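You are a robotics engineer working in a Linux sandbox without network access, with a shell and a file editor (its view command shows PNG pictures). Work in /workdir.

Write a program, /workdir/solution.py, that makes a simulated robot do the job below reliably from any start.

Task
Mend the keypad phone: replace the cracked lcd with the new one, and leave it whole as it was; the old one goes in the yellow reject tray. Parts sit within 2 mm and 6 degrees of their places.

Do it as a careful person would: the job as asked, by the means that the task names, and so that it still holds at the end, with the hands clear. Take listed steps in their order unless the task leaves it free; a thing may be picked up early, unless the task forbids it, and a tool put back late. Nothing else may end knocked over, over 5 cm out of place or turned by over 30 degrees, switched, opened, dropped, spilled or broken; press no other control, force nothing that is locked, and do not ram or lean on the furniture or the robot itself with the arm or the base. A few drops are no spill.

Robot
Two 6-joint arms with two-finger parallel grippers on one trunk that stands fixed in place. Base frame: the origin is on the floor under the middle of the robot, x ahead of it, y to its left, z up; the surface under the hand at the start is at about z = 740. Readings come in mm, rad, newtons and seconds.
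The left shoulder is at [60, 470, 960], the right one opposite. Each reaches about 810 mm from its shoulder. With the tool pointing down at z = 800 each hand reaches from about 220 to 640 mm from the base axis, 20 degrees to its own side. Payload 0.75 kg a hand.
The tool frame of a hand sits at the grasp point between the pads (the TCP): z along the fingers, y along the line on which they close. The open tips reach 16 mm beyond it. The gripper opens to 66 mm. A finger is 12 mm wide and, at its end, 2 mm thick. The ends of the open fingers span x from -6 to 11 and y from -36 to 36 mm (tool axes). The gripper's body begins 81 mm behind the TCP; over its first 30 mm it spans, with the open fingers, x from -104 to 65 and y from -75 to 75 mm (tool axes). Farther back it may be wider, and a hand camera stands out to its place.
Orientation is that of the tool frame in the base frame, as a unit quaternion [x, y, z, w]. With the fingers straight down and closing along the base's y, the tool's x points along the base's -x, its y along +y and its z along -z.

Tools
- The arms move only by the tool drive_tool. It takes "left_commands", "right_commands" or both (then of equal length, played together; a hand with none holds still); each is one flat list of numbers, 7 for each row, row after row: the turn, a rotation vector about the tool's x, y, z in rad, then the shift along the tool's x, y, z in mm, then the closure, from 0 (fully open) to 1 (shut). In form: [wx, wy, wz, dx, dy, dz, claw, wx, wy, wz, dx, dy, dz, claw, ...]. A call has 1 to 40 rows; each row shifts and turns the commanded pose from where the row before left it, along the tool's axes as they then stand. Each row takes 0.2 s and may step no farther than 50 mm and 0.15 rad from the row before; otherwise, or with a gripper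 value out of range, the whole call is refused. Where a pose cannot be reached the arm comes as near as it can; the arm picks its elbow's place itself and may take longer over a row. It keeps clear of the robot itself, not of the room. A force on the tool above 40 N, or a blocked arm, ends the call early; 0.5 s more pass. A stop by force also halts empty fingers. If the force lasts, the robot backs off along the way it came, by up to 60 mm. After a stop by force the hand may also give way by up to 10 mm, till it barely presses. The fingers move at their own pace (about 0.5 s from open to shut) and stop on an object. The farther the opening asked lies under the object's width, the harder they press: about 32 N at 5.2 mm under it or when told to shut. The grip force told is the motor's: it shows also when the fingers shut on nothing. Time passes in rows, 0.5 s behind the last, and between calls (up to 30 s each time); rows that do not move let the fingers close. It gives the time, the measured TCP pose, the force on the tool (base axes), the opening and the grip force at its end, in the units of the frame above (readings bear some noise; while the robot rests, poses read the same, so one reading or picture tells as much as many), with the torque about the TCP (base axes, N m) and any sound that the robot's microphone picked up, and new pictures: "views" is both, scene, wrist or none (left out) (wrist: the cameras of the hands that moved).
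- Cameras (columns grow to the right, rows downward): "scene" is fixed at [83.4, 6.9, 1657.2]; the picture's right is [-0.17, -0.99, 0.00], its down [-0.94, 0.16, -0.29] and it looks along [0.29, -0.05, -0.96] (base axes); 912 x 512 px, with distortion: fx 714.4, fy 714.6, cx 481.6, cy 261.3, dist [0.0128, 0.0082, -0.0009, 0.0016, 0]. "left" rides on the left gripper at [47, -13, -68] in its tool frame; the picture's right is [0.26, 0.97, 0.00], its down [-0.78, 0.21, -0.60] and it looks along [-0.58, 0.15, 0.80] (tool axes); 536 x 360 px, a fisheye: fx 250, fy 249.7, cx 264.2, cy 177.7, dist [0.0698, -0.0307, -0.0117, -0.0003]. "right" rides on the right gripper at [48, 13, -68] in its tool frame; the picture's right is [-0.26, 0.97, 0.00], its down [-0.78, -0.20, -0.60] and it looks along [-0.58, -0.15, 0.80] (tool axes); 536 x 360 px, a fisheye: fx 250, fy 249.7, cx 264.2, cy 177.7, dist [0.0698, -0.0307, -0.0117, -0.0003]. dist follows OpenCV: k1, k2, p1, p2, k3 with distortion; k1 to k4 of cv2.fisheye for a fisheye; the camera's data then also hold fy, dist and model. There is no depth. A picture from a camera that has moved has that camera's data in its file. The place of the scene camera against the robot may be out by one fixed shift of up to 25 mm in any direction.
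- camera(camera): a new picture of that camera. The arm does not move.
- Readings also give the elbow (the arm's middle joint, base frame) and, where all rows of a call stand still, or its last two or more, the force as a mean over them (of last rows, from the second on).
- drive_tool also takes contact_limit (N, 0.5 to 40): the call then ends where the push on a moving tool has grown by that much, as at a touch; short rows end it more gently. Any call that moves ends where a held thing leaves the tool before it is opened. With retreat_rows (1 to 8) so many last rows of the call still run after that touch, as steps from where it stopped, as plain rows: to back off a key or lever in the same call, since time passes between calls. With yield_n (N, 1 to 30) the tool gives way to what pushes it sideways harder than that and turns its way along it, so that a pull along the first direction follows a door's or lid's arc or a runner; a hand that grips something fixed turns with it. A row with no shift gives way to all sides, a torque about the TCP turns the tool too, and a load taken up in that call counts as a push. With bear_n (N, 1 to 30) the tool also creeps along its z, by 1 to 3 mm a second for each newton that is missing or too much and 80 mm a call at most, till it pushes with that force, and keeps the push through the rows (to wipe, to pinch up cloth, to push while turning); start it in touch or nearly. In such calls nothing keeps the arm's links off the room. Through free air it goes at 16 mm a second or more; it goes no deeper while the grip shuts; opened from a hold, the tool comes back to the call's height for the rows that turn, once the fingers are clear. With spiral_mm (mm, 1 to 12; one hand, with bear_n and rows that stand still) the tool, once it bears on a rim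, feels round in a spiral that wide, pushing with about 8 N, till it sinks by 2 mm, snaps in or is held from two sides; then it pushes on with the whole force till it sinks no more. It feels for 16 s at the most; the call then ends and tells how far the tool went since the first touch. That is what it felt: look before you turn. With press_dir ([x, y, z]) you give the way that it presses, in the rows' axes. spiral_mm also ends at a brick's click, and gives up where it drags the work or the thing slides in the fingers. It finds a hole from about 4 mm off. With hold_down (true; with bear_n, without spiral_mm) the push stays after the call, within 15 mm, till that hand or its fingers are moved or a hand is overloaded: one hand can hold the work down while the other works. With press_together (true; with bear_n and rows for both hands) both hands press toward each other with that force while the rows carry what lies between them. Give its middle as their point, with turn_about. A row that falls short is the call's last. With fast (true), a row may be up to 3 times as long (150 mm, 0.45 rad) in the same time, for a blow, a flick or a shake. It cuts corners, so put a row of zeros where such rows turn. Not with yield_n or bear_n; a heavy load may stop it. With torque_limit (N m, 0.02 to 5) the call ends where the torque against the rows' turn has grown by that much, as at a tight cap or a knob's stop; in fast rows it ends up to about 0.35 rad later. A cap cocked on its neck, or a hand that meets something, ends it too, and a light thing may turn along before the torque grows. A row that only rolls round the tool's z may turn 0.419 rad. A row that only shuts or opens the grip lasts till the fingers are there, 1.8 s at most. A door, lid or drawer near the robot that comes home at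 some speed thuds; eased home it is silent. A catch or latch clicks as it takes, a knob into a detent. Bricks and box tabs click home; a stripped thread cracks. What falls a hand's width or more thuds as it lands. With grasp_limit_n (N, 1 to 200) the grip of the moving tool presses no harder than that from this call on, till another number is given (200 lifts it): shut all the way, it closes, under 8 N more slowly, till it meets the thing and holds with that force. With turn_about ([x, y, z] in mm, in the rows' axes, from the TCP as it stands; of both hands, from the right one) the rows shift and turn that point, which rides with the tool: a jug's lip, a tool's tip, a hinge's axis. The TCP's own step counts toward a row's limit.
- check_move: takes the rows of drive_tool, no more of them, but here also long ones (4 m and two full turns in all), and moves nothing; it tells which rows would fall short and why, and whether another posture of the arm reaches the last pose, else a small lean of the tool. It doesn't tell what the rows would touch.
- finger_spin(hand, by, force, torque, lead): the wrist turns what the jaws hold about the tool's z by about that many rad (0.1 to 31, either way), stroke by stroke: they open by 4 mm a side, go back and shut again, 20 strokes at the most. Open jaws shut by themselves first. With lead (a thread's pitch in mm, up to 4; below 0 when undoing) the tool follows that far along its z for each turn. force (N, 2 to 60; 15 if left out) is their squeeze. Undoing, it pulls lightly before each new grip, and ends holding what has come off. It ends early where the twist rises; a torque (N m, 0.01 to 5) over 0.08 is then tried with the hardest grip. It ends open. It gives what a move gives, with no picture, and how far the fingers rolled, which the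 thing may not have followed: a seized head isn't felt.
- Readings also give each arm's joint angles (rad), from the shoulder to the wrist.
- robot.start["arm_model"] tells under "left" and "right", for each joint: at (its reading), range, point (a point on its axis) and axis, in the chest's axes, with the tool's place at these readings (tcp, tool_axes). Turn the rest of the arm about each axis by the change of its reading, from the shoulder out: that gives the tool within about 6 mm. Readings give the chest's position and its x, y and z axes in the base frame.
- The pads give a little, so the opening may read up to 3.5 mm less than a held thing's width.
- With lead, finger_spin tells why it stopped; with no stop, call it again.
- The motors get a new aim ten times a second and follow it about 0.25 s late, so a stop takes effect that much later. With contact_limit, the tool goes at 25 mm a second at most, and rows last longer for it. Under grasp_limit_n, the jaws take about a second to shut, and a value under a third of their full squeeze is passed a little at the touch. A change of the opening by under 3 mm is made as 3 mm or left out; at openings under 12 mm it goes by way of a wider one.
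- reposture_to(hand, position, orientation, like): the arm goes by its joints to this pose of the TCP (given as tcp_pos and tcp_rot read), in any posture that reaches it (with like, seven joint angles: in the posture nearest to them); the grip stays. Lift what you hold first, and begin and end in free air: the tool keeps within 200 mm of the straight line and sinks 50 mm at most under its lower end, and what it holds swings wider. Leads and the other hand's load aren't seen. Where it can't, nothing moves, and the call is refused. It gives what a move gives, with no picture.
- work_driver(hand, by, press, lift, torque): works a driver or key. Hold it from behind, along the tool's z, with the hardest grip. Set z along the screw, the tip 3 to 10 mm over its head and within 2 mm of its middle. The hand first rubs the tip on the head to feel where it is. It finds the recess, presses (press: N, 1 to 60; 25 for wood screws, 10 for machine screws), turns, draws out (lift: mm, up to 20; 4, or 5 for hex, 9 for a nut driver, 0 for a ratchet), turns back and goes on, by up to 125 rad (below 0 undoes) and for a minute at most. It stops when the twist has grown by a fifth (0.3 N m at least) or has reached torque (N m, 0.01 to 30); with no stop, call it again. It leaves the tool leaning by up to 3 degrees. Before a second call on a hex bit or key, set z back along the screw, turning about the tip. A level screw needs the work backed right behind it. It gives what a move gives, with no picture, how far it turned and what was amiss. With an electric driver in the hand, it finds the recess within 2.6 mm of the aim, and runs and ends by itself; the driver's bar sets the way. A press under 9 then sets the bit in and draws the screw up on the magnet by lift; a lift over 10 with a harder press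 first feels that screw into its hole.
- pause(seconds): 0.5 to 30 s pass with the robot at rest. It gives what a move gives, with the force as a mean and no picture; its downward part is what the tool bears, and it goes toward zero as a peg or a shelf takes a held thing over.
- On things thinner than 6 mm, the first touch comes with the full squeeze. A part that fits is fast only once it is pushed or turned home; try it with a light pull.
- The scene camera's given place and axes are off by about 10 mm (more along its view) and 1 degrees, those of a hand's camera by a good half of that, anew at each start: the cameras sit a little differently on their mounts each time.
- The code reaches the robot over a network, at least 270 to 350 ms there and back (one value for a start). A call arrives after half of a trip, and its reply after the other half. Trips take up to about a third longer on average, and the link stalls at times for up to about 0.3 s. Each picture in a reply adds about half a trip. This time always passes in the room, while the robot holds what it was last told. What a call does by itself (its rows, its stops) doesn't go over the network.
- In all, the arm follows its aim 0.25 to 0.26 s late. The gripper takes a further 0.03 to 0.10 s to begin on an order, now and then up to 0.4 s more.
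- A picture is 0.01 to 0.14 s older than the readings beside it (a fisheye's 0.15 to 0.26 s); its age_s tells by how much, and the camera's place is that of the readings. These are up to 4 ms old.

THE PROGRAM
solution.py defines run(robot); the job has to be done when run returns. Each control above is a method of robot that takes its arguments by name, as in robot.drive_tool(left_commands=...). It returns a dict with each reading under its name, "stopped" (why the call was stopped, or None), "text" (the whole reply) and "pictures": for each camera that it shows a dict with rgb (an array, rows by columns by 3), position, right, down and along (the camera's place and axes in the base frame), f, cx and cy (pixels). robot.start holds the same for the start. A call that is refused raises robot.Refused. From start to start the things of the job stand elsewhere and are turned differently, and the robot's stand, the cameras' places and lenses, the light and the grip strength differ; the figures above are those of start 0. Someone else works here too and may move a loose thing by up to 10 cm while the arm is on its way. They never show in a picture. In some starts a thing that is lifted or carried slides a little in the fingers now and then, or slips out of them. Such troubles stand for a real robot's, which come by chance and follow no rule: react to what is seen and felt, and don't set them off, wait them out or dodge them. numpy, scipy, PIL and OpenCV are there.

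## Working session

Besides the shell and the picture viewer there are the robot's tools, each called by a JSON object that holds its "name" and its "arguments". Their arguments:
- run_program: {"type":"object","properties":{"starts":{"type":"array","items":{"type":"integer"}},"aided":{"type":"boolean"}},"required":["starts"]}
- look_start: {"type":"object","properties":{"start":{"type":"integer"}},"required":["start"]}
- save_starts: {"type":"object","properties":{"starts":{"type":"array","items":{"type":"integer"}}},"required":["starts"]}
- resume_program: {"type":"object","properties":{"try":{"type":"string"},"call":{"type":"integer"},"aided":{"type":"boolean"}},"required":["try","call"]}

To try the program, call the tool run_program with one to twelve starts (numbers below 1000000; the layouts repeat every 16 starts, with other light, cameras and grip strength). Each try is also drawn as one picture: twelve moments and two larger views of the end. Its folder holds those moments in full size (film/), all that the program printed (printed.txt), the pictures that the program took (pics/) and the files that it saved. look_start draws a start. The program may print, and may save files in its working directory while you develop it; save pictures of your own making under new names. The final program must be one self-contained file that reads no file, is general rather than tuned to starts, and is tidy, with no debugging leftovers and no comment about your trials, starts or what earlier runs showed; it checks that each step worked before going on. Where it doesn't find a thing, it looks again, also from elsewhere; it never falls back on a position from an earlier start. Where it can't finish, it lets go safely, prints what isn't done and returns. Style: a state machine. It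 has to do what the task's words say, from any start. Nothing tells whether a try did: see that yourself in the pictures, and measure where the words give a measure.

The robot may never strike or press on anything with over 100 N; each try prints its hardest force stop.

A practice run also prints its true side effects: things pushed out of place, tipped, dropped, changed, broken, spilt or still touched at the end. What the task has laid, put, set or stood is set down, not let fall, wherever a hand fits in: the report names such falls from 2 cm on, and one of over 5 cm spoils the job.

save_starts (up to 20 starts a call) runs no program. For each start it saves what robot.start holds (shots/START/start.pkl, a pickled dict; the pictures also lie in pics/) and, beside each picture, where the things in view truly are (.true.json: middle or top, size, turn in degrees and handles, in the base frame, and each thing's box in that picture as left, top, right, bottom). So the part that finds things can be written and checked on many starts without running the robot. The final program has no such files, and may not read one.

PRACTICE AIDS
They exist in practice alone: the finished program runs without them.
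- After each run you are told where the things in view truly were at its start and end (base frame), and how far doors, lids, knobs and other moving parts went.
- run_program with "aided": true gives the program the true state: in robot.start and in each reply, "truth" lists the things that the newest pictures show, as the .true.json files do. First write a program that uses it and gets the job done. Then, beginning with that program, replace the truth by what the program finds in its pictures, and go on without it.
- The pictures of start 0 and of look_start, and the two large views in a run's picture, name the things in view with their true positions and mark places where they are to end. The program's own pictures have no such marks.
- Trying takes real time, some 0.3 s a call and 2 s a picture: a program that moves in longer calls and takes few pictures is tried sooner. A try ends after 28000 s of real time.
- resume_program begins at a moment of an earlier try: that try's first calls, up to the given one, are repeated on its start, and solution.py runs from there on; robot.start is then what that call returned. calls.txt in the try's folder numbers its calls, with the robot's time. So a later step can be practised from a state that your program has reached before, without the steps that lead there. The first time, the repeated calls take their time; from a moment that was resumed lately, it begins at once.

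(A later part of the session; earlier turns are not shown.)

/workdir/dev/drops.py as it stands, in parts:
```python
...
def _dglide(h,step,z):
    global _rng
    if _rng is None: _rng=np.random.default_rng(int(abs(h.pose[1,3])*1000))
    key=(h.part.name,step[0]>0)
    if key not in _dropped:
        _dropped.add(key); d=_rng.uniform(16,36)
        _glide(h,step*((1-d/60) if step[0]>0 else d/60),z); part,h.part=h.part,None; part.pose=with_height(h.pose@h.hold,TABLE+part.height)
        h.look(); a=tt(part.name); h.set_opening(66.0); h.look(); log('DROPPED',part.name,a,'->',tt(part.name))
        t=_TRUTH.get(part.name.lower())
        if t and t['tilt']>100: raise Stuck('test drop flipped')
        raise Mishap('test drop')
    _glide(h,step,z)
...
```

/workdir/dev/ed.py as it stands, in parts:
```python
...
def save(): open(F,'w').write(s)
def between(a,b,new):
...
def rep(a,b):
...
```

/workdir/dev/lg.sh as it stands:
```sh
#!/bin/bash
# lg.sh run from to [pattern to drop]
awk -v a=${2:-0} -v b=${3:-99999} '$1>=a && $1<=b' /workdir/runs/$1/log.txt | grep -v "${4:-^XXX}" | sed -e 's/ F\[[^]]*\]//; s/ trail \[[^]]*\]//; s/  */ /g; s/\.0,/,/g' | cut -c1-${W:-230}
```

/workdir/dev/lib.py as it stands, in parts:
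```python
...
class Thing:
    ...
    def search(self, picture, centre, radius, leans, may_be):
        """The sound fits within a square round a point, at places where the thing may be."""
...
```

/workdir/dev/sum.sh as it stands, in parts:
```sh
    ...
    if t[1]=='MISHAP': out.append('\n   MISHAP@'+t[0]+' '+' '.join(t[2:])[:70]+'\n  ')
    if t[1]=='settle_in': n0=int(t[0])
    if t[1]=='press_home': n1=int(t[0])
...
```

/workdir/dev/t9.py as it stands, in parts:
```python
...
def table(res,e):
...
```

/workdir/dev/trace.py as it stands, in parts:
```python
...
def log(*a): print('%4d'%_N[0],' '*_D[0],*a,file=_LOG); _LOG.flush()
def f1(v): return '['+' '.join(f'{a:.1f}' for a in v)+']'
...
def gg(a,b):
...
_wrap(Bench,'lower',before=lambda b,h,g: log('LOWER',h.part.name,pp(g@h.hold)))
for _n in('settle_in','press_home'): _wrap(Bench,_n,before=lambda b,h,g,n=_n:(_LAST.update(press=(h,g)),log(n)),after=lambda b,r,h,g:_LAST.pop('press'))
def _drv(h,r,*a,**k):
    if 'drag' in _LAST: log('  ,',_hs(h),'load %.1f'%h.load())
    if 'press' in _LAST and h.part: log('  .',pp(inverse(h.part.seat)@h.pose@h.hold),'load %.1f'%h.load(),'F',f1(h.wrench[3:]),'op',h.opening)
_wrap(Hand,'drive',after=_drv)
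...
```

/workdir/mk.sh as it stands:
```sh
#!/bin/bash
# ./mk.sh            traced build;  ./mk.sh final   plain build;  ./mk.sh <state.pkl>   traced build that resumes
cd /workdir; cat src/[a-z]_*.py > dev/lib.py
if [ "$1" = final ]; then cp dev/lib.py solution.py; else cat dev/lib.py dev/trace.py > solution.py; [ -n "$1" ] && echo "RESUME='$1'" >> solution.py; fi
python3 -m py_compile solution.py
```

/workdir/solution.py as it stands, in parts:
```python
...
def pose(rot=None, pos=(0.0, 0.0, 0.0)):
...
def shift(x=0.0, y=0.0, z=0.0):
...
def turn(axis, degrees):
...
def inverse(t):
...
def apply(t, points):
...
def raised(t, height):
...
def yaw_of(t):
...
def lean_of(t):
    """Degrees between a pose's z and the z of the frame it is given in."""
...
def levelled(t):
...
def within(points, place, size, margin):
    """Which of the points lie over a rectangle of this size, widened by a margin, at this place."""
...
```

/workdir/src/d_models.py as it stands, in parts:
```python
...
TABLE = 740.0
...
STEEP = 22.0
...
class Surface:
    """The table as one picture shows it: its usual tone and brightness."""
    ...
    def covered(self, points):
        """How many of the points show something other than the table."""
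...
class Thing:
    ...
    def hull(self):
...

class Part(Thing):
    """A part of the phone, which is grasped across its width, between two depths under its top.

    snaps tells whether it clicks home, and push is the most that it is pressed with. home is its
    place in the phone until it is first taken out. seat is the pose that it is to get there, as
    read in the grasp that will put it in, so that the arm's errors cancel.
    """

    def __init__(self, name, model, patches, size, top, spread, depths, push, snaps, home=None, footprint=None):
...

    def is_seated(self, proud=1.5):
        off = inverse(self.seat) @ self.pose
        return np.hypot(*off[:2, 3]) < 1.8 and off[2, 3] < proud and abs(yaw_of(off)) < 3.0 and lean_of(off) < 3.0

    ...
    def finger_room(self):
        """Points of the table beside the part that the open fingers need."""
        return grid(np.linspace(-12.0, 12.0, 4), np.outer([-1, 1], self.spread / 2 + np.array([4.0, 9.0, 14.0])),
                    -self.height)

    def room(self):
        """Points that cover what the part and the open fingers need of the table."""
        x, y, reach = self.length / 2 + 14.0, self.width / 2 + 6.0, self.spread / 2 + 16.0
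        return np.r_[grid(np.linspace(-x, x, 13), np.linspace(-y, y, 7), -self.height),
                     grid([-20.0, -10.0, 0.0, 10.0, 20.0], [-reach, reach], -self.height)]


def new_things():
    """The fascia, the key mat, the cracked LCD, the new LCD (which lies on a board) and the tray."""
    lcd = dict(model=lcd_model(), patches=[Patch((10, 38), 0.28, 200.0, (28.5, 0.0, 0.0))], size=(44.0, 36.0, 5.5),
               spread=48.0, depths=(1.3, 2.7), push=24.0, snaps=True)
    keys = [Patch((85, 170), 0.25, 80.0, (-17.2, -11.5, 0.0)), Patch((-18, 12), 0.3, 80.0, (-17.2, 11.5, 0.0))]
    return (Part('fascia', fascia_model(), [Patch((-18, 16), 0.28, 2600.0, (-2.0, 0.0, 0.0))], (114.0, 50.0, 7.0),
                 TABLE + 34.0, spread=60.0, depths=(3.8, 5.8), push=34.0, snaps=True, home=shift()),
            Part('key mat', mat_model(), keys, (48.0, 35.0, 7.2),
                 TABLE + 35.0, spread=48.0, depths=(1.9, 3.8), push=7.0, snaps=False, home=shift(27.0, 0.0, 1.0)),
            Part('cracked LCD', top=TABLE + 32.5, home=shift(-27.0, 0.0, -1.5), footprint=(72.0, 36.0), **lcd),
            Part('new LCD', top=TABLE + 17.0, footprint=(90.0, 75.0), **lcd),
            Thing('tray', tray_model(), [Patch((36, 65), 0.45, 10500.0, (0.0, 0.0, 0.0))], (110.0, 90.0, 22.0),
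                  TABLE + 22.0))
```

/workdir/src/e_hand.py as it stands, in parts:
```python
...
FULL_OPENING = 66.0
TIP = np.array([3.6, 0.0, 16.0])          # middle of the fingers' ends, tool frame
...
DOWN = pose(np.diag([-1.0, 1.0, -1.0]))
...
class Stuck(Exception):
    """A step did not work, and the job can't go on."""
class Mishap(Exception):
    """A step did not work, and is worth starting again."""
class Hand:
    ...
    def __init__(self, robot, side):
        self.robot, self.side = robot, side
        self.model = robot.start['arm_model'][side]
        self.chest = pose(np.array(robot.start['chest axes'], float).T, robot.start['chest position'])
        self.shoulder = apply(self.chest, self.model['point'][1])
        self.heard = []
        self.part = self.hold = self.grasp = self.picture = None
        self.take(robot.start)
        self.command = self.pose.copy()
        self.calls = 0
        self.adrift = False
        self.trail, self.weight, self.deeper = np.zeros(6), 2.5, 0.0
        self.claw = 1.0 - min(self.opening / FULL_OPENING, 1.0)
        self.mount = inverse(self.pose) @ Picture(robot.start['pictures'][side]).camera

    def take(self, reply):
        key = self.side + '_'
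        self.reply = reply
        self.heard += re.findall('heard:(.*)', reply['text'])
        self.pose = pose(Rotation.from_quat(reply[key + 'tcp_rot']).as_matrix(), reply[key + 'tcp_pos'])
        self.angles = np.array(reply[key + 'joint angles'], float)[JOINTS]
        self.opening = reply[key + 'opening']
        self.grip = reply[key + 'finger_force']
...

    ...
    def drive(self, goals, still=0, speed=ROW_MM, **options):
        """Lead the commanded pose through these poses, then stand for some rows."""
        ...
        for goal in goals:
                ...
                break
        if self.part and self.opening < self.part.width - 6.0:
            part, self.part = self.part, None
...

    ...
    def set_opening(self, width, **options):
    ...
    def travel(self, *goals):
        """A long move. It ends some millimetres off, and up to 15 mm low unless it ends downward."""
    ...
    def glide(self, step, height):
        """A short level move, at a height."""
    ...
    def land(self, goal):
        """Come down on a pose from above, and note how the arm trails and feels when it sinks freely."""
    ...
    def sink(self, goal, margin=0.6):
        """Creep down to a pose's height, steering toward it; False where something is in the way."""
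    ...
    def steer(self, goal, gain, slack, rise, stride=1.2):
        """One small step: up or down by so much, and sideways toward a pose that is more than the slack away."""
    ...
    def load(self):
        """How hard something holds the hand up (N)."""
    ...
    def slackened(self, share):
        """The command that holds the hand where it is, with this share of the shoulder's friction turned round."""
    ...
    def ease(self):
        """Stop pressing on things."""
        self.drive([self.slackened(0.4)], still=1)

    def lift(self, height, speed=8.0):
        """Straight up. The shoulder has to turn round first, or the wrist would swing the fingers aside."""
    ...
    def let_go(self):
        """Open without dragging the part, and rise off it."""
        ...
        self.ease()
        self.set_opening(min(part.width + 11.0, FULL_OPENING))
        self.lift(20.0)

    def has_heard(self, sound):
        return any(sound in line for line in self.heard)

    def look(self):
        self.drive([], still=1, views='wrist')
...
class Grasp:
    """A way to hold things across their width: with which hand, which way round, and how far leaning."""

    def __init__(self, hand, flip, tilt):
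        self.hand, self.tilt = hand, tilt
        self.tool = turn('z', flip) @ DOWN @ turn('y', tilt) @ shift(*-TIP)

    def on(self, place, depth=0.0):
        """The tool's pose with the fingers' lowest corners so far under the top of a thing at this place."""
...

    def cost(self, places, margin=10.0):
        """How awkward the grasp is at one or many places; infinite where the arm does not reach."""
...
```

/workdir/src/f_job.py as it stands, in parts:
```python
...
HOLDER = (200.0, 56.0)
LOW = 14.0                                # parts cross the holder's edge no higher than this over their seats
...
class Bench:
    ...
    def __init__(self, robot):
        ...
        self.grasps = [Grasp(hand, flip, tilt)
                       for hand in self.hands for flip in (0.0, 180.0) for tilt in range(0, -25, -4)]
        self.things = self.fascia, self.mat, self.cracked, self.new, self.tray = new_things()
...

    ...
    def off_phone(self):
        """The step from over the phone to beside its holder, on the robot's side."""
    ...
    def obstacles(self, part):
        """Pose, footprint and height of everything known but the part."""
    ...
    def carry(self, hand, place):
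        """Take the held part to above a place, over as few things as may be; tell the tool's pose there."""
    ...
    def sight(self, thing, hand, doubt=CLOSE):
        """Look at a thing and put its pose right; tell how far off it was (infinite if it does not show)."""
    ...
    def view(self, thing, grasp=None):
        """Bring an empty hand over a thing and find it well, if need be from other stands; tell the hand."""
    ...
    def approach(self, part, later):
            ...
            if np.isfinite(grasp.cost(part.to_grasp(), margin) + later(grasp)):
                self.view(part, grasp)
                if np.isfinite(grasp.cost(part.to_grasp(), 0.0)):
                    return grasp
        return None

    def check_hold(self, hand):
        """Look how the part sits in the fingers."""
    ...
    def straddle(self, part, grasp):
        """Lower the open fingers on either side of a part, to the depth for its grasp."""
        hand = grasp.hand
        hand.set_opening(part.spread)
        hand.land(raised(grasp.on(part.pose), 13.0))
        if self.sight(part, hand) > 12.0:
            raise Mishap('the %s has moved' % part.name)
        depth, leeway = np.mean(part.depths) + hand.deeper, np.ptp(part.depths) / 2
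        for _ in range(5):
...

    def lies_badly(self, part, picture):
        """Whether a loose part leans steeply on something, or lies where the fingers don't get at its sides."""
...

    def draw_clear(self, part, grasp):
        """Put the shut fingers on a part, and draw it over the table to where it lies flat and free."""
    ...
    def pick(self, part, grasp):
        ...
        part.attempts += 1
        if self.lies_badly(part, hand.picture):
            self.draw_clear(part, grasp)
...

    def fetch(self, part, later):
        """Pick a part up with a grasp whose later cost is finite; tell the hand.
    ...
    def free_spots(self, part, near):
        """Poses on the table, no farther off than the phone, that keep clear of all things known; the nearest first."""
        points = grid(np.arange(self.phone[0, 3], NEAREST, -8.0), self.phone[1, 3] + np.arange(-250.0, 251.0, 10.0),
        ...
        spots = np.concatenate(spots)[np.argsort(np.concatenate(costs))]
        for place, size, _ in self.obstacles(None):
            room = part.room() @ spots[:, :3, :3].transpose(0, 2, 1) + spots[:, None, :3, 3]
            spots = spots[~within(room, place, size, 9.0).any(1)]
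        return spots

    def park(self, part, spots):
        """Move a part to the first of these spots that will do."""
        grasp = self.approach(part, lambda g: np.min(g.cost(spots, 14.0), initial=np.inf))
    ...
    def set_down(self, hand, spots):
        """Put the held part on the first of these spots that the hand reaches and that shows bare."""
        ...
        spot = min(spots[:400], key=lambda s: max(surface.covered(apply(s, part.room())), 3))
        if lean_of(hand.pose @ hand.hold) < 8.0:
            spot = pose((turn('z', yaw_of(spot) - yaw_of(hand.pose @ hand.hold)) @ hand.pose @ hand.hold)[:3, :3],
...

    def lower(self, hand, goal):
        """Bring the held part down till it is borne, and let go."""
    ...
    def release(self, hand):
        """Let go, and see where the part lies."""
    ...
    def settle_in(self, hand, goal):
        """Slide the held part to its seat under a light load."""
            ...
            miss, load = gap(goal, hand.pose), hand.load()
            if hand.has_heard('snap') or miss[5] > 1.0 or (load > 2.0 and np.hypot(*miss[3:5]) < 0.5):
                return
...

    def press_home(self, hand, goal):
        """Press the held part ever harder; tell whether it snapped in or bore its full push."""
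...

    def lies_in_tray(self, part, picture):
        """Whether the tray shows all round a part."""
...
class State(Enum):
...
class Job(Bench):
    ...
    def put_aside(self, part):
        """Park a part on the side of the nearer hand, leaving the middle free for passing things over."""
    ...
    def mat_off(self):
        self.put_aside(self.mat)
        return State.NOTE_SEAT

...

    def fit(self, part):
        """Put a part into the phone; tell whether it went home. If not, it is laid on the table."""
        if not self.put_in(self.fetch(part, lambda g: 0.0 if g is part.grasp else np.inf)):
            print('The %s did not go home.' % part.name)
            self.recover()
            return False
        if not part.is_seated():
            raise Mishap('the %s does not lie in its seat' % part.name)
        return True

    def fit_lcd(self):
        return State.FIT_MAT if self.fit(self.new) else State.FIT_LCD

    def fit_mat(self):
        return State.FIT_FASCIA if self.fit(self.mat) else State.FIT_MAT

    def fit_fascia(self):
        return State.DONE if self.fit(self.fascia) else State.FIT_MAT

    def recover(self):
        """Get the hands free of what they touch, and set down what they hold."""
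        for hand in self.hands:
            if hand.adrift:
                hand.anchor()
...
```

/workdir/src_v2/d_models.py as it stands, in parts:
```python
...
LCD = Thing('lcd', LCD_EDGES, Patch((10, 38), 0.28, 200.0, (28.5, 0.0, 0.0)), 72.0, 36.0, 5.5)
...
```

```bash
cd /workdir; cp -r src src_v6; cat dev/ed.py; python3 - <<'E'
exec(open('/workdir/dev/ed.py').read())
load('d_models.py')
between('class Part(Thing):','    def is_seated(self','''class Handle:
    """Two faces by which a part can be held: their distance, the opening for coming down round them,
    and the least and the most depth of the fingers under the part's top."""

    def __init__(self, width, spread, depths):
        self.width, self.spread, self.depths = width, spread, depths


class Part(Thing):
    """A part of the phone. It is held by its sides; by its ends only where it leans on something.

    snaps tells whether it clicks home, and push is the most that it is pressed with. home is its
    place in the phone until it is first taken out. seat is the pose that it is to get there, as
    read in the grasp that will put it in, so that the arm's errors cancel.
    """

    def __init__(self, name, model, patches, size, top, sides, ends, push, snaps, home=None, footprint=None):
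        super().__init__(name, model, patches, size, top, footprint)
        self.sides, self.ends, self.push, self.snaps, self.home = sides, ends, push, snaps, home
        self.loose_model = model
        self.seat = self.grasp = None
        self.attempts = 0

    def to_grasp(self):
        """The pose that the hand goes by: that of the part, unless it leans too steeply for a grasp."""
        return self.pose if lean_of(self.pose) < STEEP else levelled(self.pose)

''')
rep('''np.outer([-1, 1], self.spread / 2 + np.array([4.0, 9.0, 14.0])),
                    -self.height)''','''np.outer([-1, 1], self.sides.spread / 2 + np.array([4, 9, 14])),
                    -self.height)''')
rep('self.width / 2 + 6.0, self.spread / 2 + 16.0','self.width / 2 + 6.0, self.sides.spread / 2 + 16.0')
rep('''spread=48.0, depths=(1.3, 2.7), push=24.0, snaps=True)''','''sides=Handle(36.0, 48.0, (1.3, 2.7)), ends=Handle(44.0, 56.0, (1.8, 3.8)), push=26.0, snaps=True)''')
rep('''TABLE + 34.0, spread=60.0, depths=(3.8, 5.8), push=34.0, snaps=True, home=shift()),''','''TABLE + 34.0, Handle(50.0, 60.0, (3.8, 5.8)), ends=Handle(11.2, 28.0, (5.0, 9.0)),
                 push=33.0, snaps=True, home=shift()),''')
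rep('''TABLE + 35.0, spread=48.0, depths=(1.9, 3.8), push=7.0, snaps=False, home=shift(27.0, 0.0, 1.0)),''','''TABLE + 35.0, Handle(35.0, 48.0, (1.9, 3.8)), ends=Handle(48.0, 60.0, (4.5, 8.0)),
                 push=7.0, snaps=False, home=shift(27.0, 0.0, 1.0)),''')
rep('''    """The fascia, the key mat, the cracked LCD, the new LCD (which lies on a board) and the tray."""''','''    """The fascia, the key mat, the cracked LCD, the new LCD (which lies on a board) and the tray.

    The fascia is longer than the fingers open: its ends are those of the bridge between its windows.
    """''')
save()

load('e_hand.py')
rep('''        self.heard = []
''','''        self.snapped = False
''')
rep('''        self.heard += re.findall('heard:(.*)', reply['text'])
''','''        for sound in re.findall('snap|pop', ' '.join(re.findall('heard:(.*)', reply['text']))):
            self.snapped = sound == 'snap'
''')
rep('''    def has_heard(self, sound):
        return any(sound in line for line in self.heard)

''','')
rep('self.opening < self.part.width - 6.0','self.opening < self.grasp.handle(self.part).width - 6.0')
rep('self.drive([self.slackened(0.4)], still=1)','self.drive([self.slackened(0.15)], still=1)')
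rep('min(part.width + 11.0, FULL_OPENING)','min(self.grasp.handle(part).width + 11.0, FULL_OPENING)')
rep('''    """A way to hold things across their width: with which hand, which way round, and how far leaning."""

    def __init__(self, hand, flip, tilt):
        self.hand, self.tilt = hand, tilt
        self.tool = turn('z', flip) @ DOWN @ turn('y', tilt) @ shift(*-TIP)
''','''    """A way to hold things: with which hand, by how many degrees turned, and how far leaning."""

    def __init__(self, hand, flip, tilt):
        self.hand, self.flip, self.tilt = hand, flip, tilt
        self.tool = turn('z', flip) @ DOWN @ turn('y', tilt) @ shift(*-TIP)

    def handle(self, part):
        return part.ends if self.flip % 180 else part.sides

    def upright(self):
        return Grasp(self.hand, self.flip, 0)
''')
save()

load('f_job.py')
rep("for flip in (0.0, 180.0) for tilt","for flip in (0, 180) for tilt")
rep('''        hand = grasp.hand
        hand.set_opening(part.spread)
        hand.land(raised(grasp.on(part.pose), 13.0))''','''        hand, handle = grasp.hand, grasp.handle(part)
        hand.set_opening(handle.spread)
        hand.land(raised(grasp.on(part.pose), 13.0))''')
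rep("np.mean(part.depths) + hand.deeper, np.ptp(part.depths) / 2","np.mean(handle.depths) + hand.deeper, np.ptp(handle.depths) / 2")
between('    def lies_badly(self','    def draw_clear(self','''    def take(self, part, grasp):
        """Shut the fingers on a part that the hand is over, and lift it."""
        hand, handle = grasp.hand, grasp.handle(part)
        for _ in range(4):
            self.straddle(part, grasp)
            if part.seat is None:
                part.seat, part.grasp = part.pose, grasp
            hand.set_opening(0.0)
            if -3.8 < hand.opening - handle.width < 0.3:
                break
            hand.deeper = np.clip(hand.deeper + (0.6 if hand.opening < handle.width else -0.6), -1.8, 1.8)
            hand.set_opening(handle.spread)
            hand.lift(16.0)
        else:
            raise Mishap('the fingers did not close on the %s alone' % part.name)
        hand.part, hand.hold, hand.grasp = part, inverse(hand.pose) @ part.pose, grasp
        start = hand.pose[2, 3]
        hand.lift(18.0)
        if hand.pose[2, 3] < start + 6.0:
            hand.travel(raised(hand.command, 12.0))
        if hand.pose[2, 3] < start + 6.0:
            hand.let_go()
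            raise Mishap('the %s does not come off' % part.name)
        part.home, part.model, part.attempts = None, part.loose_model, 0

    def lay_flat(self, part):
        """Pinch a leaning part by the faces that stand upright, and lay it down on the free table."""
        def awkwardness(grasp):
            slant = lean_of(grasp.on(part.pose) @ DOWN)
            return grasp.cost(part.pose, -10.0) + (slant ** 2 + (grasp.tilt - 15.0) ** 2) / 20.0

        grasp = min((Grasp(hand, flip, tilt) for hand in self.hands
                     for flip in range(0, 360, 90) for tilt in range(-48, 49, 4)), key=awkwardness)
        if np.isinf(awkwardness(grasp)):
            raise Stuck('the %s has fallen out of reach' % part.name)
        hand = self.view(part, grasp.upright())
        if np.isfinite(awkwardness(grasp)) and lean_of(grasp.on(part.pose) @ DOWN) < 45.0:
            self.take(part, grasp)
            hand.grasp = grasp.upright()
            self.set_down(hand, self.free_spots(part, part.pose))

    def is_hemmed_in(self, part, picture):
        """Whether a loose part lies where the fingers don't get at its sides."""
        if part.home is not None or part.attempts > 4:
            return False
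        on_table = part.pose[2, 3] < TABLE + part.height + 6.0
        return ((part.attempts >= 3 and (on_table or lean_of(part.pose) > 8.0))
                or (on_table and Surface(picture).covered(apply(part.pose, part.finger_room())) > 2))

''')
between('        if self.lies_badly(part','    def fetch(self','''        if self.is_hemmed_in(part, hand.picture):
            self.draw_clear(part, grasp)
            raise Mishap('the %s was hemmed in and had to be drawn clear' % part.name)
        self.take(part, grasp)
        if within(part.pose[:3, 3], self.phone, HOLDER, 0.0):
            hand.glide(self.off_phone(), max(hand.pose[2, 3], grasp.on(part.pose)[2, 3] + LOW - 4.0))
        self.check_hold(hand)

''')
rep('''                self.view(part, grasp)
                if np.isfinite(grasp.cost(part.to_grasp(), 0.0)):''','''                self.view(part, grasp)
                if lean_of(part.pose) > STEEP:
                    self.lay_flat(part)
                    raise Mishap('the %s leaned on something' % part.name)
                if np.isfinite(grasp.cost(part.pose, 0.0)):''')
between('        for place, size, _ in self.obstacles(None):','    def park(self','''        room = part.room() @ spots[:, :3, :3].transpose(0, 2, 1) + spots[:, None, :3, 3]
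        free, tight = (~np.any([within(room, place, size, margin).any(1) for place, size, _ in self.obstacles(part)], 0)
                       for margin in (9.0, -3.0))
        return np.concatenate([spots[free], spots[tight & ~free]])

''')
rep('''keep clear of all things known; the nearest first."""''','''keep clear of all things known; the best first."""''')
between('        if lean_of(hand.pose @ hand.hold) < 8.0:','    def lower(self','''        held = hand.pose @ hand.hold
        if lean_of(held) < 8.0:
            place = pose((turn('z', yaw_of(spot) - yaw_of(held)) @ held)[:3, :3], spot[:3, 3])
        else:
            place = hand.grasp.on(spot) @ hand.hold
            place = raised(place, TABLE - apply(place, part.hull())[:, 2].min())
        self.lower(hand, self.carry(hand, place))

''')
rep("if hand.has_heard('snap') or miss[5]","if hand.snapped or miss[5]")
between('    def press_home(self','    def lies_in_tray(self','''    def press(self, hand, goal, push, stride):
        """Press ever harder at a pose; tell whether something snapped in or bore the full push."""
        for _ in range(30):
            if hand.snapped or hand.load() > push:
                return True
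            if hand.pose[2, 3] < goal[2, 3] - 3.0:
                break
            hand.steer(goal, 0.8, 0.3, -stride)
        return False

    def put_in(self, hand):
        """Put the held part in its seat, pressing as hard as the grip allows; tell whether it got there."""
        part = hand.part
        beside = raised(self.carry(hand, shift(*self.off_phone()) @ part.seat), LOW)
        hand.land(beside)
        hand.glide(-self.off_phone(), beside[2, 3] + 3.0)
        for _ in range(3):
            self.check_hold(hand)
            goal = part.seat @ inverse(hand.hold)
            hand.snapped = False
            hand.land(raised(goal, 12.0))
            hand.sink(raised(goal, 3.0))
            self.settle_in(hand, goal)
            pressed = self.press(hand, goal, min(part.push, 0.7 * hand.grip), 2.0 if part.snaps else 1.0)
            self.check_hold(hand)
            part.pose = hand.pose @ hand.hold
            if hand.snapped or (pressed and part.is_seated()):
                self.release(hand)
                return True
            hand.lift(16.0)
        return False

    def press_home(self, part, hand):
        """Press on the middle of a part that lies in its seat, with the shut fingers; tell whether it is home."""
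        touch = hand.grasp.on(part.pose @ shift(-2.0))
        hand.set_opening(0.0)
        hand.land(raised(touch, 12.0))
        hand.sink(raised(touch, 2.5))
        pressed = self.press(hand, touch, part.push, 2.5)
        hand.ease()
        hand.lift(20.0)
        hand.set_opening(part.sides.spread)
        return np.isfinite(self.sight(part, hand)) and (hand.snapped or (pressed and part.is_seated(0.4)))

''')
between('    def fit(self, part):','    def recover(self','''    def fit(self, part):
        """Put a part into the phone; tell whether it went home."""
        hand = self.fetch(part, lambda g: 0.0 if g is part.grasp else np.inf)
        home = self.put_in(hand) and part.is_seated(2.2)
        if home and part.snaps and not hand.snapped:
            home = self.press_home(part, hand)
        if home and part.is_seated():
            return True
        print('The %s did not go home.' % part.name)
        self.recover()
        return False

    def fit_lcd(self):
        return State.FIT_MAT if self.fit(self.new) else State.FIT_LCD

    def fit_mat(self):
        return State.FIT_FASCIA if self.fit(self.mat) else State.FIT_MAT

    def fit_fascia(self):
        """If it does not go home, what lies under it is fitted anew."""
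        return State.DONE if self.fit(self.fascia) else State.FASCIA_OFF

''')
rep('''        self.put_aside(self.mat)
        return State.NOTE_SEAT''','''        self.put_aside(self.mat)
        return State.NOTE_SEAT if self.new.seat is None else State.FIT_LCD''')
save()
E
sed -i "s/for _n in('settle_in','press_home'): _wrap(Bench,_n,before=lambda b,h,g,n=_n:(_LAST.update(press=(h,g)),log(n)),after=lambda b,r,h,g:_LAST.pop('press'))/for _n in('settle_in','press'): _wrap(Bench,_n,before=lambda b,h,g,*a,n=_n:(_LAST.update(press=(h,g)),log(n.replace('press','press_home'))),after=lambda b,r,h,g,*a:_LAST.pop('press'))\n_wrap(Bench,'press_home',before=lambda b,p,h:log('FINGERPRESS',p.name),after=lambda b,r,p,h:log('FINGERPRESSED',r,h.snapped))\n_wrap(Bench,'lay_flat',before=lambda b,p:log('LAYFLAT',p.name,pp(p.pose)))\n_wrap(Bench,'take',before=lambda b,p,g:log('TAKE',p.name,g.hand.side,g.flip,g.tilt,'slant %.0f'%lean_of(g.on(p.pose)@DOWN)) if lean_of(p.pose)>15 else None)\n_wrap(Hand,'ease',before=lambda h:_LAST.update(e=h.pose),after=lambda h,r:log('ease',gg(h.pose,_LAST['e']),'load %.1f'%h.load()))/" dev/trace.py
python3 - <<'E'
p='/workdir/dev/trace.py'; s=open(p).read()
s=s.replace("    if 'press' in _LAST and h.part:","    if 'press' in _LAST and not h.part: log('  :',gg(h.pose,_LAST['press'][1]),'load %.1f'%h.load(),'F',f1(h.wrench[3:]))\n    if 'press' in _LAST and h.part:")
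open(p,'w').write(s)
p='/workdir/dev/sum.sh'; s=open(p).read()
s=s.replace("    if t[1]=='settle_in'","    if t[1] in('FINGERPRESSED','LAYFLAT','TAKE','DRAG','DROPPED'): out.append('{'+t[0]+' '+' '.join(t[1:])[:(130 if t[1]=='DROPPED' else 60)]+'}')\n    if t[1]=='!!' and 'pop' in l and L[i+1].split()[1:2]==['ease']: out.append('POP!')\n    if t[1]=='settle_in'")
open(p,'w').write(s)
E
./mk.sh; grep -n "\.spread\|\.depths\|has_heard\|\.heard" solution.py; python3 -m pyflakes solution.py 2>/dev/null | head
```

```text
def load(f):
    global s,F; F='/workdir/src/'+f; s=open(F).read()
def save(): open(F,'w').write(s)
def between(a,b,new):
    global s
    i=s.index(a); j=s.index(b,i) if b else len(s); s=s[:i]+new+s[j:]
def rep(a,b):
    global s
    assert a in s,a; s=s.replace(a,b)
529:        self.width, self.spread, self.depths = width, spread, depths
561:        return grid(np.linspace(-12.0, 12.0, 4), np.outer([-1, 1], self.sides.spread / 2 + np.array([4, 9, 14])),
566:        x, y, reach = self.length / 2 + 14.0, self.width / 2 + 6.0, self.sides.spread / 2 + 16.0
1058:        hand.set_opening(handle.spread)
1062:        depth, leeway = np.mean(handle.depths) + hand.deeper, np.ptp(handle.depths) / 2
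1091:            hand.set_opening(handle.spread)
1291:        hand.set_opening(part.sides.spread)
```

```bash
cd /workdir; python3 - <<'E'
p='/workdir/dev/drops.py'; s=open(p).read()
s=s.replace("d=_rng.uniform(16,36)","d=_rng.uniform(26,40)")
open(p,'w').write(s)
E
./mk.sh; cat dev/drops.py >> solution.py; python3 -m py_compile solution.py
```

```text
(no output)
```

{"name": "run_program", "arguments": {"starts": [2,8,16,21], "aided": true}}

```text
start 2: the program ran to its end; ended at 136 s after 61 calls; force stops 0; side effects: none; picture: runs/036_start2/film.png
truly, at the start (base frame, mm): key mat middle [376.0, -47.0, 772.0], turned -90.0 degrees; keypad phone body middle [376.0, -20.0, 764.0], turned -90.0 degrees; new lcd middle [397.0, 142.0, 754.0], turned -53.0 degrees; fascia middle [376.0, -20.0, 770.0], turned -90.0 degrees; cracked lcd middle [376.0, 0.0, 770.0], turned -90.0 degrees; yellow reject tray top [320.0, -284.0, 744.0], turned -88.0 degrees; spares board middle [393.0, 147.0, 746.0], turned -53.0 degrees; reject tray middle [320.0, -284.0, 751.0], turned -88.0 degrees; keypad leaflet middle [594.0, -58.0, 873.0], turned -94.0 degrees
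truly, at the end (base frame, mm): key mat middle [376.0, -47.0, 772.0], turned -90.0 degrees; keypad phone body middle [376.0, -20.0, 764.0], turned -90.0 degrees; new lcd middle [397.0, 142.0, 754.0], turned -53.0 degrees; fascia middle [302.0, -22.0, 743.0], turned -93.0 degrees; cracked lcd middle [376.0, 0.0, 770.0], turned -90.0 degrees; yellow reject tray top [320.0, -284.0, 744.0], turned -88.0 degrees; black test lead middle [268.0, -570.0, 742.0]; reject tray middle [320.0, -284.0, 751.0], turned -88.0 degrees; black test plug middle [395.0, -520.0, 745.0], turned -90.0 degrees; supply switch middle [536.0, -603.0, 817.0], slid to 0.0 (shut 0.0, open 14.0); spares board middle [393.0, 147.0, 746.0], turned -53.0 degrees
truly, parts that move: supply switch slides from 0 (shut) to 14 (open) mm: 0 at the start, 0 to 0 on the way, 0 at the end
Cannot take the fascia off: test drop flipped.
Not done: take the fascia off; take the key mat off; see where the LCD sits; put the cracked LCD in the tray; fit the new LCD; fit the key mat; fit the fascia.

start 8: the program ran to its end; ended at 1933 s after 710 calls; force stops 0; side effects: none; picture: runs/036_start8/film.png
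truly, at the start (base frame, mm): key mat middle [376.0, 4.0, 772.0], turned -90.0 degrees; keypad phone body middle [376.0, 30.0, 764.0], turned -90.0 degrees; new lcd middle [320.0, 155.0, 754.0], turned -97.0 degrees; fascia middle [376.0, 30.0, 770.0], turned -90.0 degrees; cracked lcd middle [376.0, 50.0, 770.0], turned -90.0 degrees; yellow reject tray top [345.0, -155.0, 744.0], turned -71.0 degrees; spares board middle [321.0, 162.0, 746.0], turned -97.0 degrees; reject tray middle [345.0, -155.0, 751.0], turned -71.0 degrees; keypad leaflet middle [604.0, 71.0, 873.0], turned -81.0 degrees
truly, at the end (base frame, mm): key mat middle [305.0, 265.0, 744.0], turned -89.0 degrees; keypad phone body middle [376.0, 30.0, 764.0], turned -90.0 degrees; new lcd middle [320.0, 155.0, 754.0], turned -97.0 degrees; fascia middle [288.0, 33.0, 743.0], turned -90.0 degrees; cracked lcd middle [322.0, 33.0, 758.0], turned -89.0 degrees; yellow reject tray top [345.0, -155.0, 744.0], turned -71.0 degrees; black test lead middle [268.0, -520.0, 742.0]; black test plug middle [395.0, -470.0, 745.0], turned -90.0 degrees; black test plug middle [395.0, -570.0, 745.0], turned -90.0 degrees; supply switch middle [536.0, -553.0, 817.0], slid to 0.0 (shut 0.0, open 14.0); spares board middle [321.0, 162.0, 746.0], turned -97.0 degrees; reject tray middle [345.0, -155.0, 751.0], turned -71.0 degrees
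truly, parts that move: supply switch slides from 0 (shut) to 14 (open) mm: 0 at the start, 0 to 0 on the way, 0 at the end
While trying to take the fascia off: test drop.
While trying to take the fascia off: the fascia was hemmed in and had to be drawn clear.
While trying to take the fascia off: the fingers did not get round the fascia.
While trying to take the fascia off: the fascia was hemmed in and had to be drawn clear.
While trying to take the fascia off: the fascia was hemmed in and had to be drawn clear.
While trying to take the key mat off: test drop.
While trying to take the key mat off: the key mat leaned on something.
While trying to put the cracked LCD in the tray: test drop.
While trying to put the cracked LCD in the tray: the cracked LCD is not where it was.
While trying to put the cracked LCD in the tray: the cracked LCD was not found.
While trying to put the cracked LCD in the tray: the cracked LCD was not found.
While trying to put the cracked LCD in the tray: the cracked LCD was not found.
While trying to put the cracked LCD in the tray: the cracked LCD was not found.
While trying to put the cracked LCD in the tray: the cracked LCD was not found.
While trying to put the cracked LCD in the tray: the cracked LCD was not found.
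While trying to put the cracked LCD in the tray: the cracked LCD was not found.
While trying to put the cracked LCD in the tray: the cracked LCD was not found.
While trying to put the cracked LCD in the tray: the cracked LCD was not found.
While trying to put the cracked LCD in the tray: the cracked LCD was not found.
Not done: put the cracked LCD in the tray; fit the new LCD; fit the key mat; fit the fascia.

start 16: the program ran to its end; ended at 277 s after 146 calls; force stops 0; side effects: none; picture: runs/036_start16/film.png
truly, at the start (base frame, mm): key mat middle [376.0, 3.0, 772.0], turned -90.0 degrees; keypad phone body middle [376.0, 30.0, 764.0], turned -90.0 degrees; new lcd middle [496.0, 260.0, 754.0], turned -78.0 degrees; fascia middle [376.0, 30.0, 770.0], turned -90.0 degrees; cracked lcd middle [376.0, 50.0, 770.0], turned -90.0 degrees; yellow reject tray top [366.0, -208.0, 744.0], turned -65.0 degrees; spares board middle [494.0, 267.0, 746.0], turned -78.0 degrees; reject tray middle [366.0, -208.0, 751.0], turned -65.0 degrees; keypad leaflet middle [577.0, -61.0, 873.0], turned -94.0 degrees; black test plug middle [395.0, -470.0, 745.0], turned -90.0 degrees
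truly, at the end (base frame, mm): key mat middle [318.0, 1.0, 744.0], turned -90.0 degrees; keypad phone body middle [376.0, 30.0, 764.0], turned -90.0 degrees; new lcd middle [496.0, 260.0, 754.0], turned -78.0 degrees; fascia middle [294.0, 191.0, 743.0], turned -90.0 degrees; cracked lcd middle [376.0, 50.0, 770.0], turned -90.0 degrees; yellow reject tray top [366.0, -208.0, 744.0], turned -65.0 degrees; black test lead middle [268.0, -520.0, 742.0]; black test plug middle [395.0, -470.0, 745.0], turned -90.0 degrees; black test plug middle [395.0, -570.0, 745.0], turned -90.0 degrees; reject tray middle [366.0, -208.0, 751.0], turned -65.0 degrees; supply switch middle [536.0, -553.0, 817.0], slid to 0.0 (shut 0.0, open 14.0); spares board middle [494.0, 267.0, 746.0], turned -78.0 degrees
truly, parts that move: supply switch slides from 0 (shut) to 14 (open) mm: 0 at the start, 0 to 0 on the way, 0 at the end
While trying to take the fascia off: test drop.
While trying to take the fascia off: the fascia leaned on something.
Cannot take the key mat off: test drop flipped.
Not done: take the key mat off; see where the LCD sits; put the cracked LCD in the tray; fit the new LCD; fit the key mat; fit the fascia.

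start 21: the program ran to its end; ended at 335 s after 179 calls; force stops 0; side effects: none; picture: runs/036_start21/film.png
truly, at the start (base frame, mm): key mat middle [426.0, 53.0, 772.0], turned -90.0 degrees; keypad phone body middle [426.0, 80.0, 764.0], turned -90.0 degrees; new lcd middle [359.0, 332.0, 754.0], turned -56.0 degrees; fascia middle [426.0, 80.0, 770.0], turned -90.0 degrees; cracked lcd middle [426.0, 100.0, 770.0], turned -90.0 degrees; yellow reject tray top [543.0, -161.0, 744.0], turned -100.0 degrees; spares board middle [356.0, 338.0, 746.0], turned -56.0 degrees; reject tray middle [543.0, -161.0, 751.0], turned -100.0 degrees; keypad leaflet middle [746.0, 24.0, 873.0], turned -96.0 degrees
truly, at the end (base frame, mm): key mat middle [370.0, 52.0, 744.0], turned -91.0 degrees; keypad phone body middle [426.0, 80.0, 764.0], turned -90.0 degrees; new lcd middle [359.0, 332.0, 754.0], turned -56.0 degrees; fascia middle [342.0, 183.0, 743.0], turned -91.0 degrees; cracked lcd middle [426.0, 100.0, 770.0], turned -90.0 degrees; yellow reject tray top [543.0, -161.0, 744.0], turned -100.0 degrees; black test lead middle [318.0, -470.0, 742.0]; spares board middle [356.0, 338.0, 746.0], turned -56.0 degrees; black test plug middle [445.0, -420.0, 745.0], turned -90.0 degrees; black test plug middle [445.0, -520.0, 745.0], turned -90.0 degrees; supply switch middle [586.0, -503.0, 817.0], slid to 0.0 (shut 0.0, open 14.0)
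truly, parts that move: supply switch slides from 0 (shut) to 14 (open) mm: 0 at the start, 0 to 0 on the way, 0 at the end
While trying to take the fascia off: test drop.
While trying to take the fascia off: the fascia leaned on something.
While trying to take the fascia off: the fascia slipped out of the fingers.
Cannot take the key mat off: test drop flipped.
Not done: take the key mat off; see where the LCD sits; put the cracked LCD in the tray; fit the new LCD; fit the key mat; fit the fascia.
```

```bash
cd /workdir; dev/sum.sh 036 | cut -c1-330 | grep -v "not found" | grep -v '^ *$'; W=190 dev/lg.sh 036_start16 45 110 ' fly ' | head -40
```

```text
== 036_start16  146 end wall 141
   35:fas.l0 {50 DROPPED fascia TRUE [343.0, 28.0, 789.0] y-90.0 t0 [786.0, 793.0] -> TRUE [342.0, 22.0, 761.0] y-90.0 t48 [740.0, 781.0]} 
   MISHAP@50 test drop
   {57 LAYFLAT fascia [336.8 18.5 764.6] yaw -87.6 rp [47.2 -0.7]} {60 TAKE fascia left 90 28 slant 19} 
   MISHAP@89 the fascia leaned on something
   94:fas.l0 129:key.l0 {144 DROPPED key mat TRUE [351.0, 1.0, 793.0] y-90.0 t0 [789.0, 796.0] -> TRUE [318.0, 1.0, 744.0] y-90.0 t180 [740.0, 747.0]}
== 036_start2  61 end wall 74
   37:fas.r0 {59 DROPPED fascia TRUE [344.0, -18.0, 789.0] y-90.0 t1 [786.0, 793.0] -> TRUE [320.0, -23.0, 764.0] y-93.0 t115 [740.0, 788.0]}
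== 036_start21  179 end wall 181
   32:fas.l0 {58 DROPPED fascia TRUE [398.0, 82.0, 792.0] y-90.0 t1 [788.0, 796.0] -> TRUE [395.0, 78.0, 761.0] y-87.0 t48 [740.0, 781.0]} 
   MISHAP@58 test drop
   {65 LAYFLAT fascia [391.0 84.8 762.1] yaw -91.8 rp [45.5 0.7]} {68 TAKE fascia left 90 24 slant 22} 
   MISHAP@100 the fascia leaned on something
   105:fas.l0 
   MISHAP@120 the fascia slipped out of the fingers
   125:fas.l0 158:key.l0 {178 DROPPED key mat TRUE [402.0, 53.0, 799.0] y-90.0 t1 [795.0, 803.0] -> TRUE [370.0, 52.0, 744.0] y-91.0 t180 [740.0, 747.0]}
== 036_start8  710 end wall 1044
   35:fas.l0 {64 DROPPED fascia TRUE [337.0, 25.0, 791.0] y-91.0 t0 [787.0, 794.0] -> TRUE [326.0, 29.0, 743.0] y-89.0 t0 [740.0, 747.0]} 
   MISHAP@64 test drop
   68:fas.l0 {68 DRAG fascia [327.0 32.4 747.4] yaw -85.5 rp [0.3 1.6]} 
   MISHAP@92 the fascia was hemmed in and had to be drawn clear
   97:fas.l0 
   MISHAP@125 the fingers did not get round the fascia
   130:fas.l0 {130 DRAG fascia [313.5 15.2 747.6] yaw -85.8 rp [0.7 1.7]} 
   MISHAP@156 the fascia was hemmed in and had to be drawn clear
   161:fas.l0 {161 DRAG fascia [295.1 -4.5 747.3] yaw -86.0 rp [1.0 1.6]} 
   MISHAP@187 the fascia was hemmed in and had to be drawn clear
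   192:fas.l0 234:key.l0 {252 DROPPED key mat TRUE [341.0, -1.0, 792.0] y-90.0 t0 [788.0, 796.0] -> TRUE [341.0, 3.0, 758.0] y-89.0 t55 [740.0, 776.0]} 
   MISHAP@252 test drop
   {259 LAYFLAT key mat [339.8 7.4 760.6] yaw -85.6 rp [55.1 1.4]} {263 TAKE key mat right 90 28 slant 24} 
   MISHAP@293 the key mat leaned on something
   298:key.l-4 348:cra.r-12 {363 DROPPED cracked LCD TRUE [339.0, 48.0, 790.0] y-90.0 t0 [787.0, 792.0] -> TRUE [322.0, 33.0, 758.0] y-89.0 t90 [740.0, 776.0]} 
   MISHAP@363 test drop
   MISHAP@379 the cracked LCD is not where it was
 45 open 0.0 l [374.1 24.7 786.7] op 48.8 32.9
 46 !! ['heard: pop']
 46 lift l [374.6 24.7 803.6] op 48.8 by [0.5 0.0 16.9][0.1 -0.1 -0.2]
 47 glide l [340.9 22.1 805.7] op 48.8 by [-33.7 -2.6 2.1][-0.1 -0.2 0.0] zerr 2.1 TRUE [376, 30, 770.0] y-90.0 t0 [767, 774.0]
 50 DROPPED fascia TRUE [343, 28, 789.0] y-90.0 t0 [786, 793.0] -> TRUE [342, 22, 761.0] y-90.0 t48 [740, 781.0]
 50 MISHAP test drop 
 50 ===== recover t 111.0 wall 61 cpu 8
 51 lift l [341.7 23.3 827.7] op 65.8 by [0.2 1.1 21.0][0.2 -0.1 0.0]
 51 ===== fascia_off t 113.1 wall 62 cpu 8
 53 land l [344.1 21.2 834.5] op 65.8 miss [-3.1 -0.1 -1.5][-0.0 0.5 -0.1]
 54 SIGHT fascia 0.43/120x S 0.90/253 off 38.8 [337.2 18.6 764.8] yaw -87.5 rp [47.2 -0.4] tips [-5.7 44.0 31.1] TRUE [342, 22, 761.0] y-90.0 t48 [740, 781.0]
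 56 land l [337.0 16.3 845.2] op 65.8 miss [0.4 -1.3 5.6][-0.6 -0.1 0.2]
 57 SIGHT fascia 0.88/248 S 0.88/247 off 0.5 [336.8 18.5 764.6] yaw -87.6 rp [47.2 -0.7] tips [-0.9 47.3 43.8] TRUE [342, 22, 761.0] y-90.0 t48 [740, 781.0]
 57 LAYFLAT fascia [336.8 18.5 764.6] yaw -87.6 rp [47.2 -0.7]
 59 land l [339.5 16.7 856.5] op 65.8 miss [0.9 2.0 -5.9][0.5 -0.2 0.2]
 60 SIGHT fascia 1.00/282 off 0.8 [336.1 18.4 764.7] yaw -87.6 rp [47.3 -0.8] tips [2.8 55.3 51.4] TRUE [342, 22, 761.0] y-90.0 t48 [740, 781.0]
 60 TAKE fascia left 90 28 slant 19
 62 land l [334.0 20.2 792.8] op 27.8 miss [-1.5 -1.7 2.8][0.3 0.1 -0.7]
 63 SIGHT fascia 0.99/211 off 1.3 [336.5 18.6 764.4] yaw -87.5 rp [46.1 -1.4] tips [-1.5 8.2 8.4] TRUE [342, 22, 761.0] y-90.0 t48 [740, 781.0]
 64 land l [334.6 21.2 784.6] op 27.8 miss [3.6 -2.2 1.9][-0.9 -0.0 0.4]
 65 land l [337.8 16.9 786.6] op 27.8 miss [0.4 2.1 -0.1][0.3 -0.4 0.1]
 70 sink True l [339.1 19.8 777.7] op 27.8 miss [-0.9 -0.8 -0.2][0.5 0.1 0.0] load -0.5
 71 SIGHT fascia 0.94/192 off 0.3 [336.5 18.7 764.5] yaw -87.6 rp [46.5 -1.4] tips [-0.6 0.5 -5.3] TRUE [342, 22, 761.0] y-90.0 t48 [740, 781.0]
 72 open 0.0 l [339.6 20.5 777.3] op 9.9 33.2
 73 lift l [340.9 19.8 795.8] op 9.9 by [1.3 -0.7 18.5][-0.3 -0.5 -0.0]
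 74 LOWER fascia [282.4 55.2 758.3] yaw -88.3 rp [28.2 0.3]
 75 land l [291.9 54.1 787.9] op 9.9 miss [-2.5 2.6 -4.4][0.7 0.8 0.0]
 80 sink True l [289.8 58.4 774.2] op 9.9 miss [-0.4 -1.7 0.3][0.2 0.1 -0.3] load -0.4
 85 touch True l [290.1 57.8 770.6] op 9.9 part [283.1 56.3 759.4] yaw -88.3 rp [28.4 0.3] load 5.5
 86 ease [0.1 0.0 0.0][-0.1 0.1 -0.0] load -0.5
 88 lift l [289.3 60.4 789.5] op 22.1 by [-0.4 1.2 19.1][0.1 0.2 0.0]
 89 SIGHT fascia 0.57/119x S 0.63/136 off 34.5 [290.2 56.9 743.4] yaw -90.8 rp [8.5 -9.5] tips [1.8 0.0 31.0] TRUE [291, 60, 743.0] y-91.0 t0 [740, 747.0]
 89 MISHAP the fascia leaned on something 
 89 ===== recover t 175.9 wall 95 cpu 13
 90 lift l [288.8 61.8 812.9] op 22.1 by [-0.6 1.5 23.0][-0.0 0.1 0.0]
 90 ===== fascia_off t 179.1 wall 95 cpu 13
 93 land l [292.6 54.3 829.7] op 66.0 miss [-2.4 -1.0 -0.3][-0.2 -0.3 -0.4]
 94 SIGHT fascia 0.96/266 off 16.7 [288.3 55.2 748.3] yaw -88.8 rp [1.7 -0.6] tips [-2.1 6.2 65.0] TRUE [291, 60, 743.0] y-91.0 t0 [740, 747.0]
 94 PICK fascia left tilt 0 strain [471.7 -26.8]
 96 land l [287.3 51.3 777.2] op 60.0 miss [0.6 0.4 0.1][0.3 0.1 0.0]
```

```bash
cd /workdir; python3 - <<'E'
import glob,re,os
tot=0
for f in sorted(glob.glob('runs/0[0-9]*/log.txt')):
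    L=open(f).read().split('\n')
    picks=sum(' open 0' in l and float(re.search(r'op (\S+)',l).group(1))>5 for l in L if ' open 0' in l and re.search(r'op (\S+)',l))
    tot+=picks
    for i,l in enumerate(L):
        if 'left the tool' in l or ('MISHAP' in l and 'slipped' in l and 'left the tool' not in L[i-1]):
            prev=[x for x in L[max(0,i-40):i] if ' open 0' in x]
            nx=[x for x in L[i:i+40] if 'SIGHT' in x and 'TRUE' in x]
            print(f[5:-8],l.split()[0],'grasp@',prev[-1].split()[0] if prev else '?',re.search(r'\[.*?\]',prev[-1]).group(0) if prev else '','| prev:',' '.join(L[i-1].split()[1:3]),re.search(r'row \d+',l).group(0) if 'row' in l else '','|',(nx[0].split('SIGHT')[1][:9]+nx[0][nx[0].index('TRUE'):][:45]) if nx else '')
print(tot)
E
```

```text
028_start0 73 grasp@ 70 [374.3 -1.2 789.8] | prev: HOLD key row 8 | 
030_start3 41 grasp@ 38 [372.7 119.6 785.0] | prev: HOLD fascia row 7 |  fascia 0TRUE [289.0, 148.0, 743.0] y-105.0 t0 [740.0,
032_start2 50 grasp@ 47 [372.3 -11.1 785.9] | prev: HOLD fascia row 9 |  fascia 1TRUE [290.0, -122.0, 743.0] y-71.0 t0 [740.0,
032_start2 164 grasp@ 161 [372.5 16.5 785.6] | prev: HOLD cracked row 7 |  tray 1.0TRUE [320.0, -284.0, 751.0] y-88.0 t0 [740.0,
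032_start5 213 grasp@ 210 [331.1 -1.5 758.0] | prev: HOLD cracked row 5 |  tray 1.0TRUE [543.0, -161.0, 751.0] y-100.0 t0 [740.0
032_start5 280 grasp@ 277 [319.7 -11.6 757.2] | prev: HOLD cracked row 10 |  tray 1.0TRUE [543.0, -161.0, 751.0] y-100.0 t0 [740.0
032_start5 518 grasp@ 515 [299.4 238.3 757.7] | prev: HOLD fascia row 14 |  fascia 0TRUE [396.0, 78.0, 761.0] y-87.0 t48 [740.0, 
035_start15 91 grasp@ 86 [425.9 -94.3 789.5] | prev: LOWER key row 4 |  key mat TRUE [275.0, -276.0, 744.0] y-71.0 t0 [740.0,
035_start15 298 grasp@ 297 [282.7 -154.0 758.1] | prev: open 0.0 row 6 |  fascia 0TRUE [279.0, -157.0, 743.0] y-88.0 t0 [740.0,
035_start2 49 grasp@ 47 [372.5 -11.0 784.8] | prev: lift r row 7 |  fascia 0TRUE [342.0, -28.0, 761.0] y-89.0 t48 [740.0,
035_start4 71 grasp@ 67 [427.5 -46.8 789.3] | prev: HOLD key row 9 |  key mat TRUE [306.0, -133.0, 750.0] y-98.0 t0 [747.0,
035_start9 261 grasp@ 256 [290.1 128.6 756.8] | prev: land l row 6 |  fascia 0TRUE [376.0, 80.0, 772.0] y-90.0 t0 [768.0, 7
036_start21 120 grasp@ 117 [329.4 83.2 756.3] | prev: HOLD fascia row 9 |  fascia 0TRUE [333.0, 183.0, 743.0] y-96.0 t0 [740.0, 
172
```

```bash
cd /workdir; ./mk.sh
```

```text
(no output)
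```

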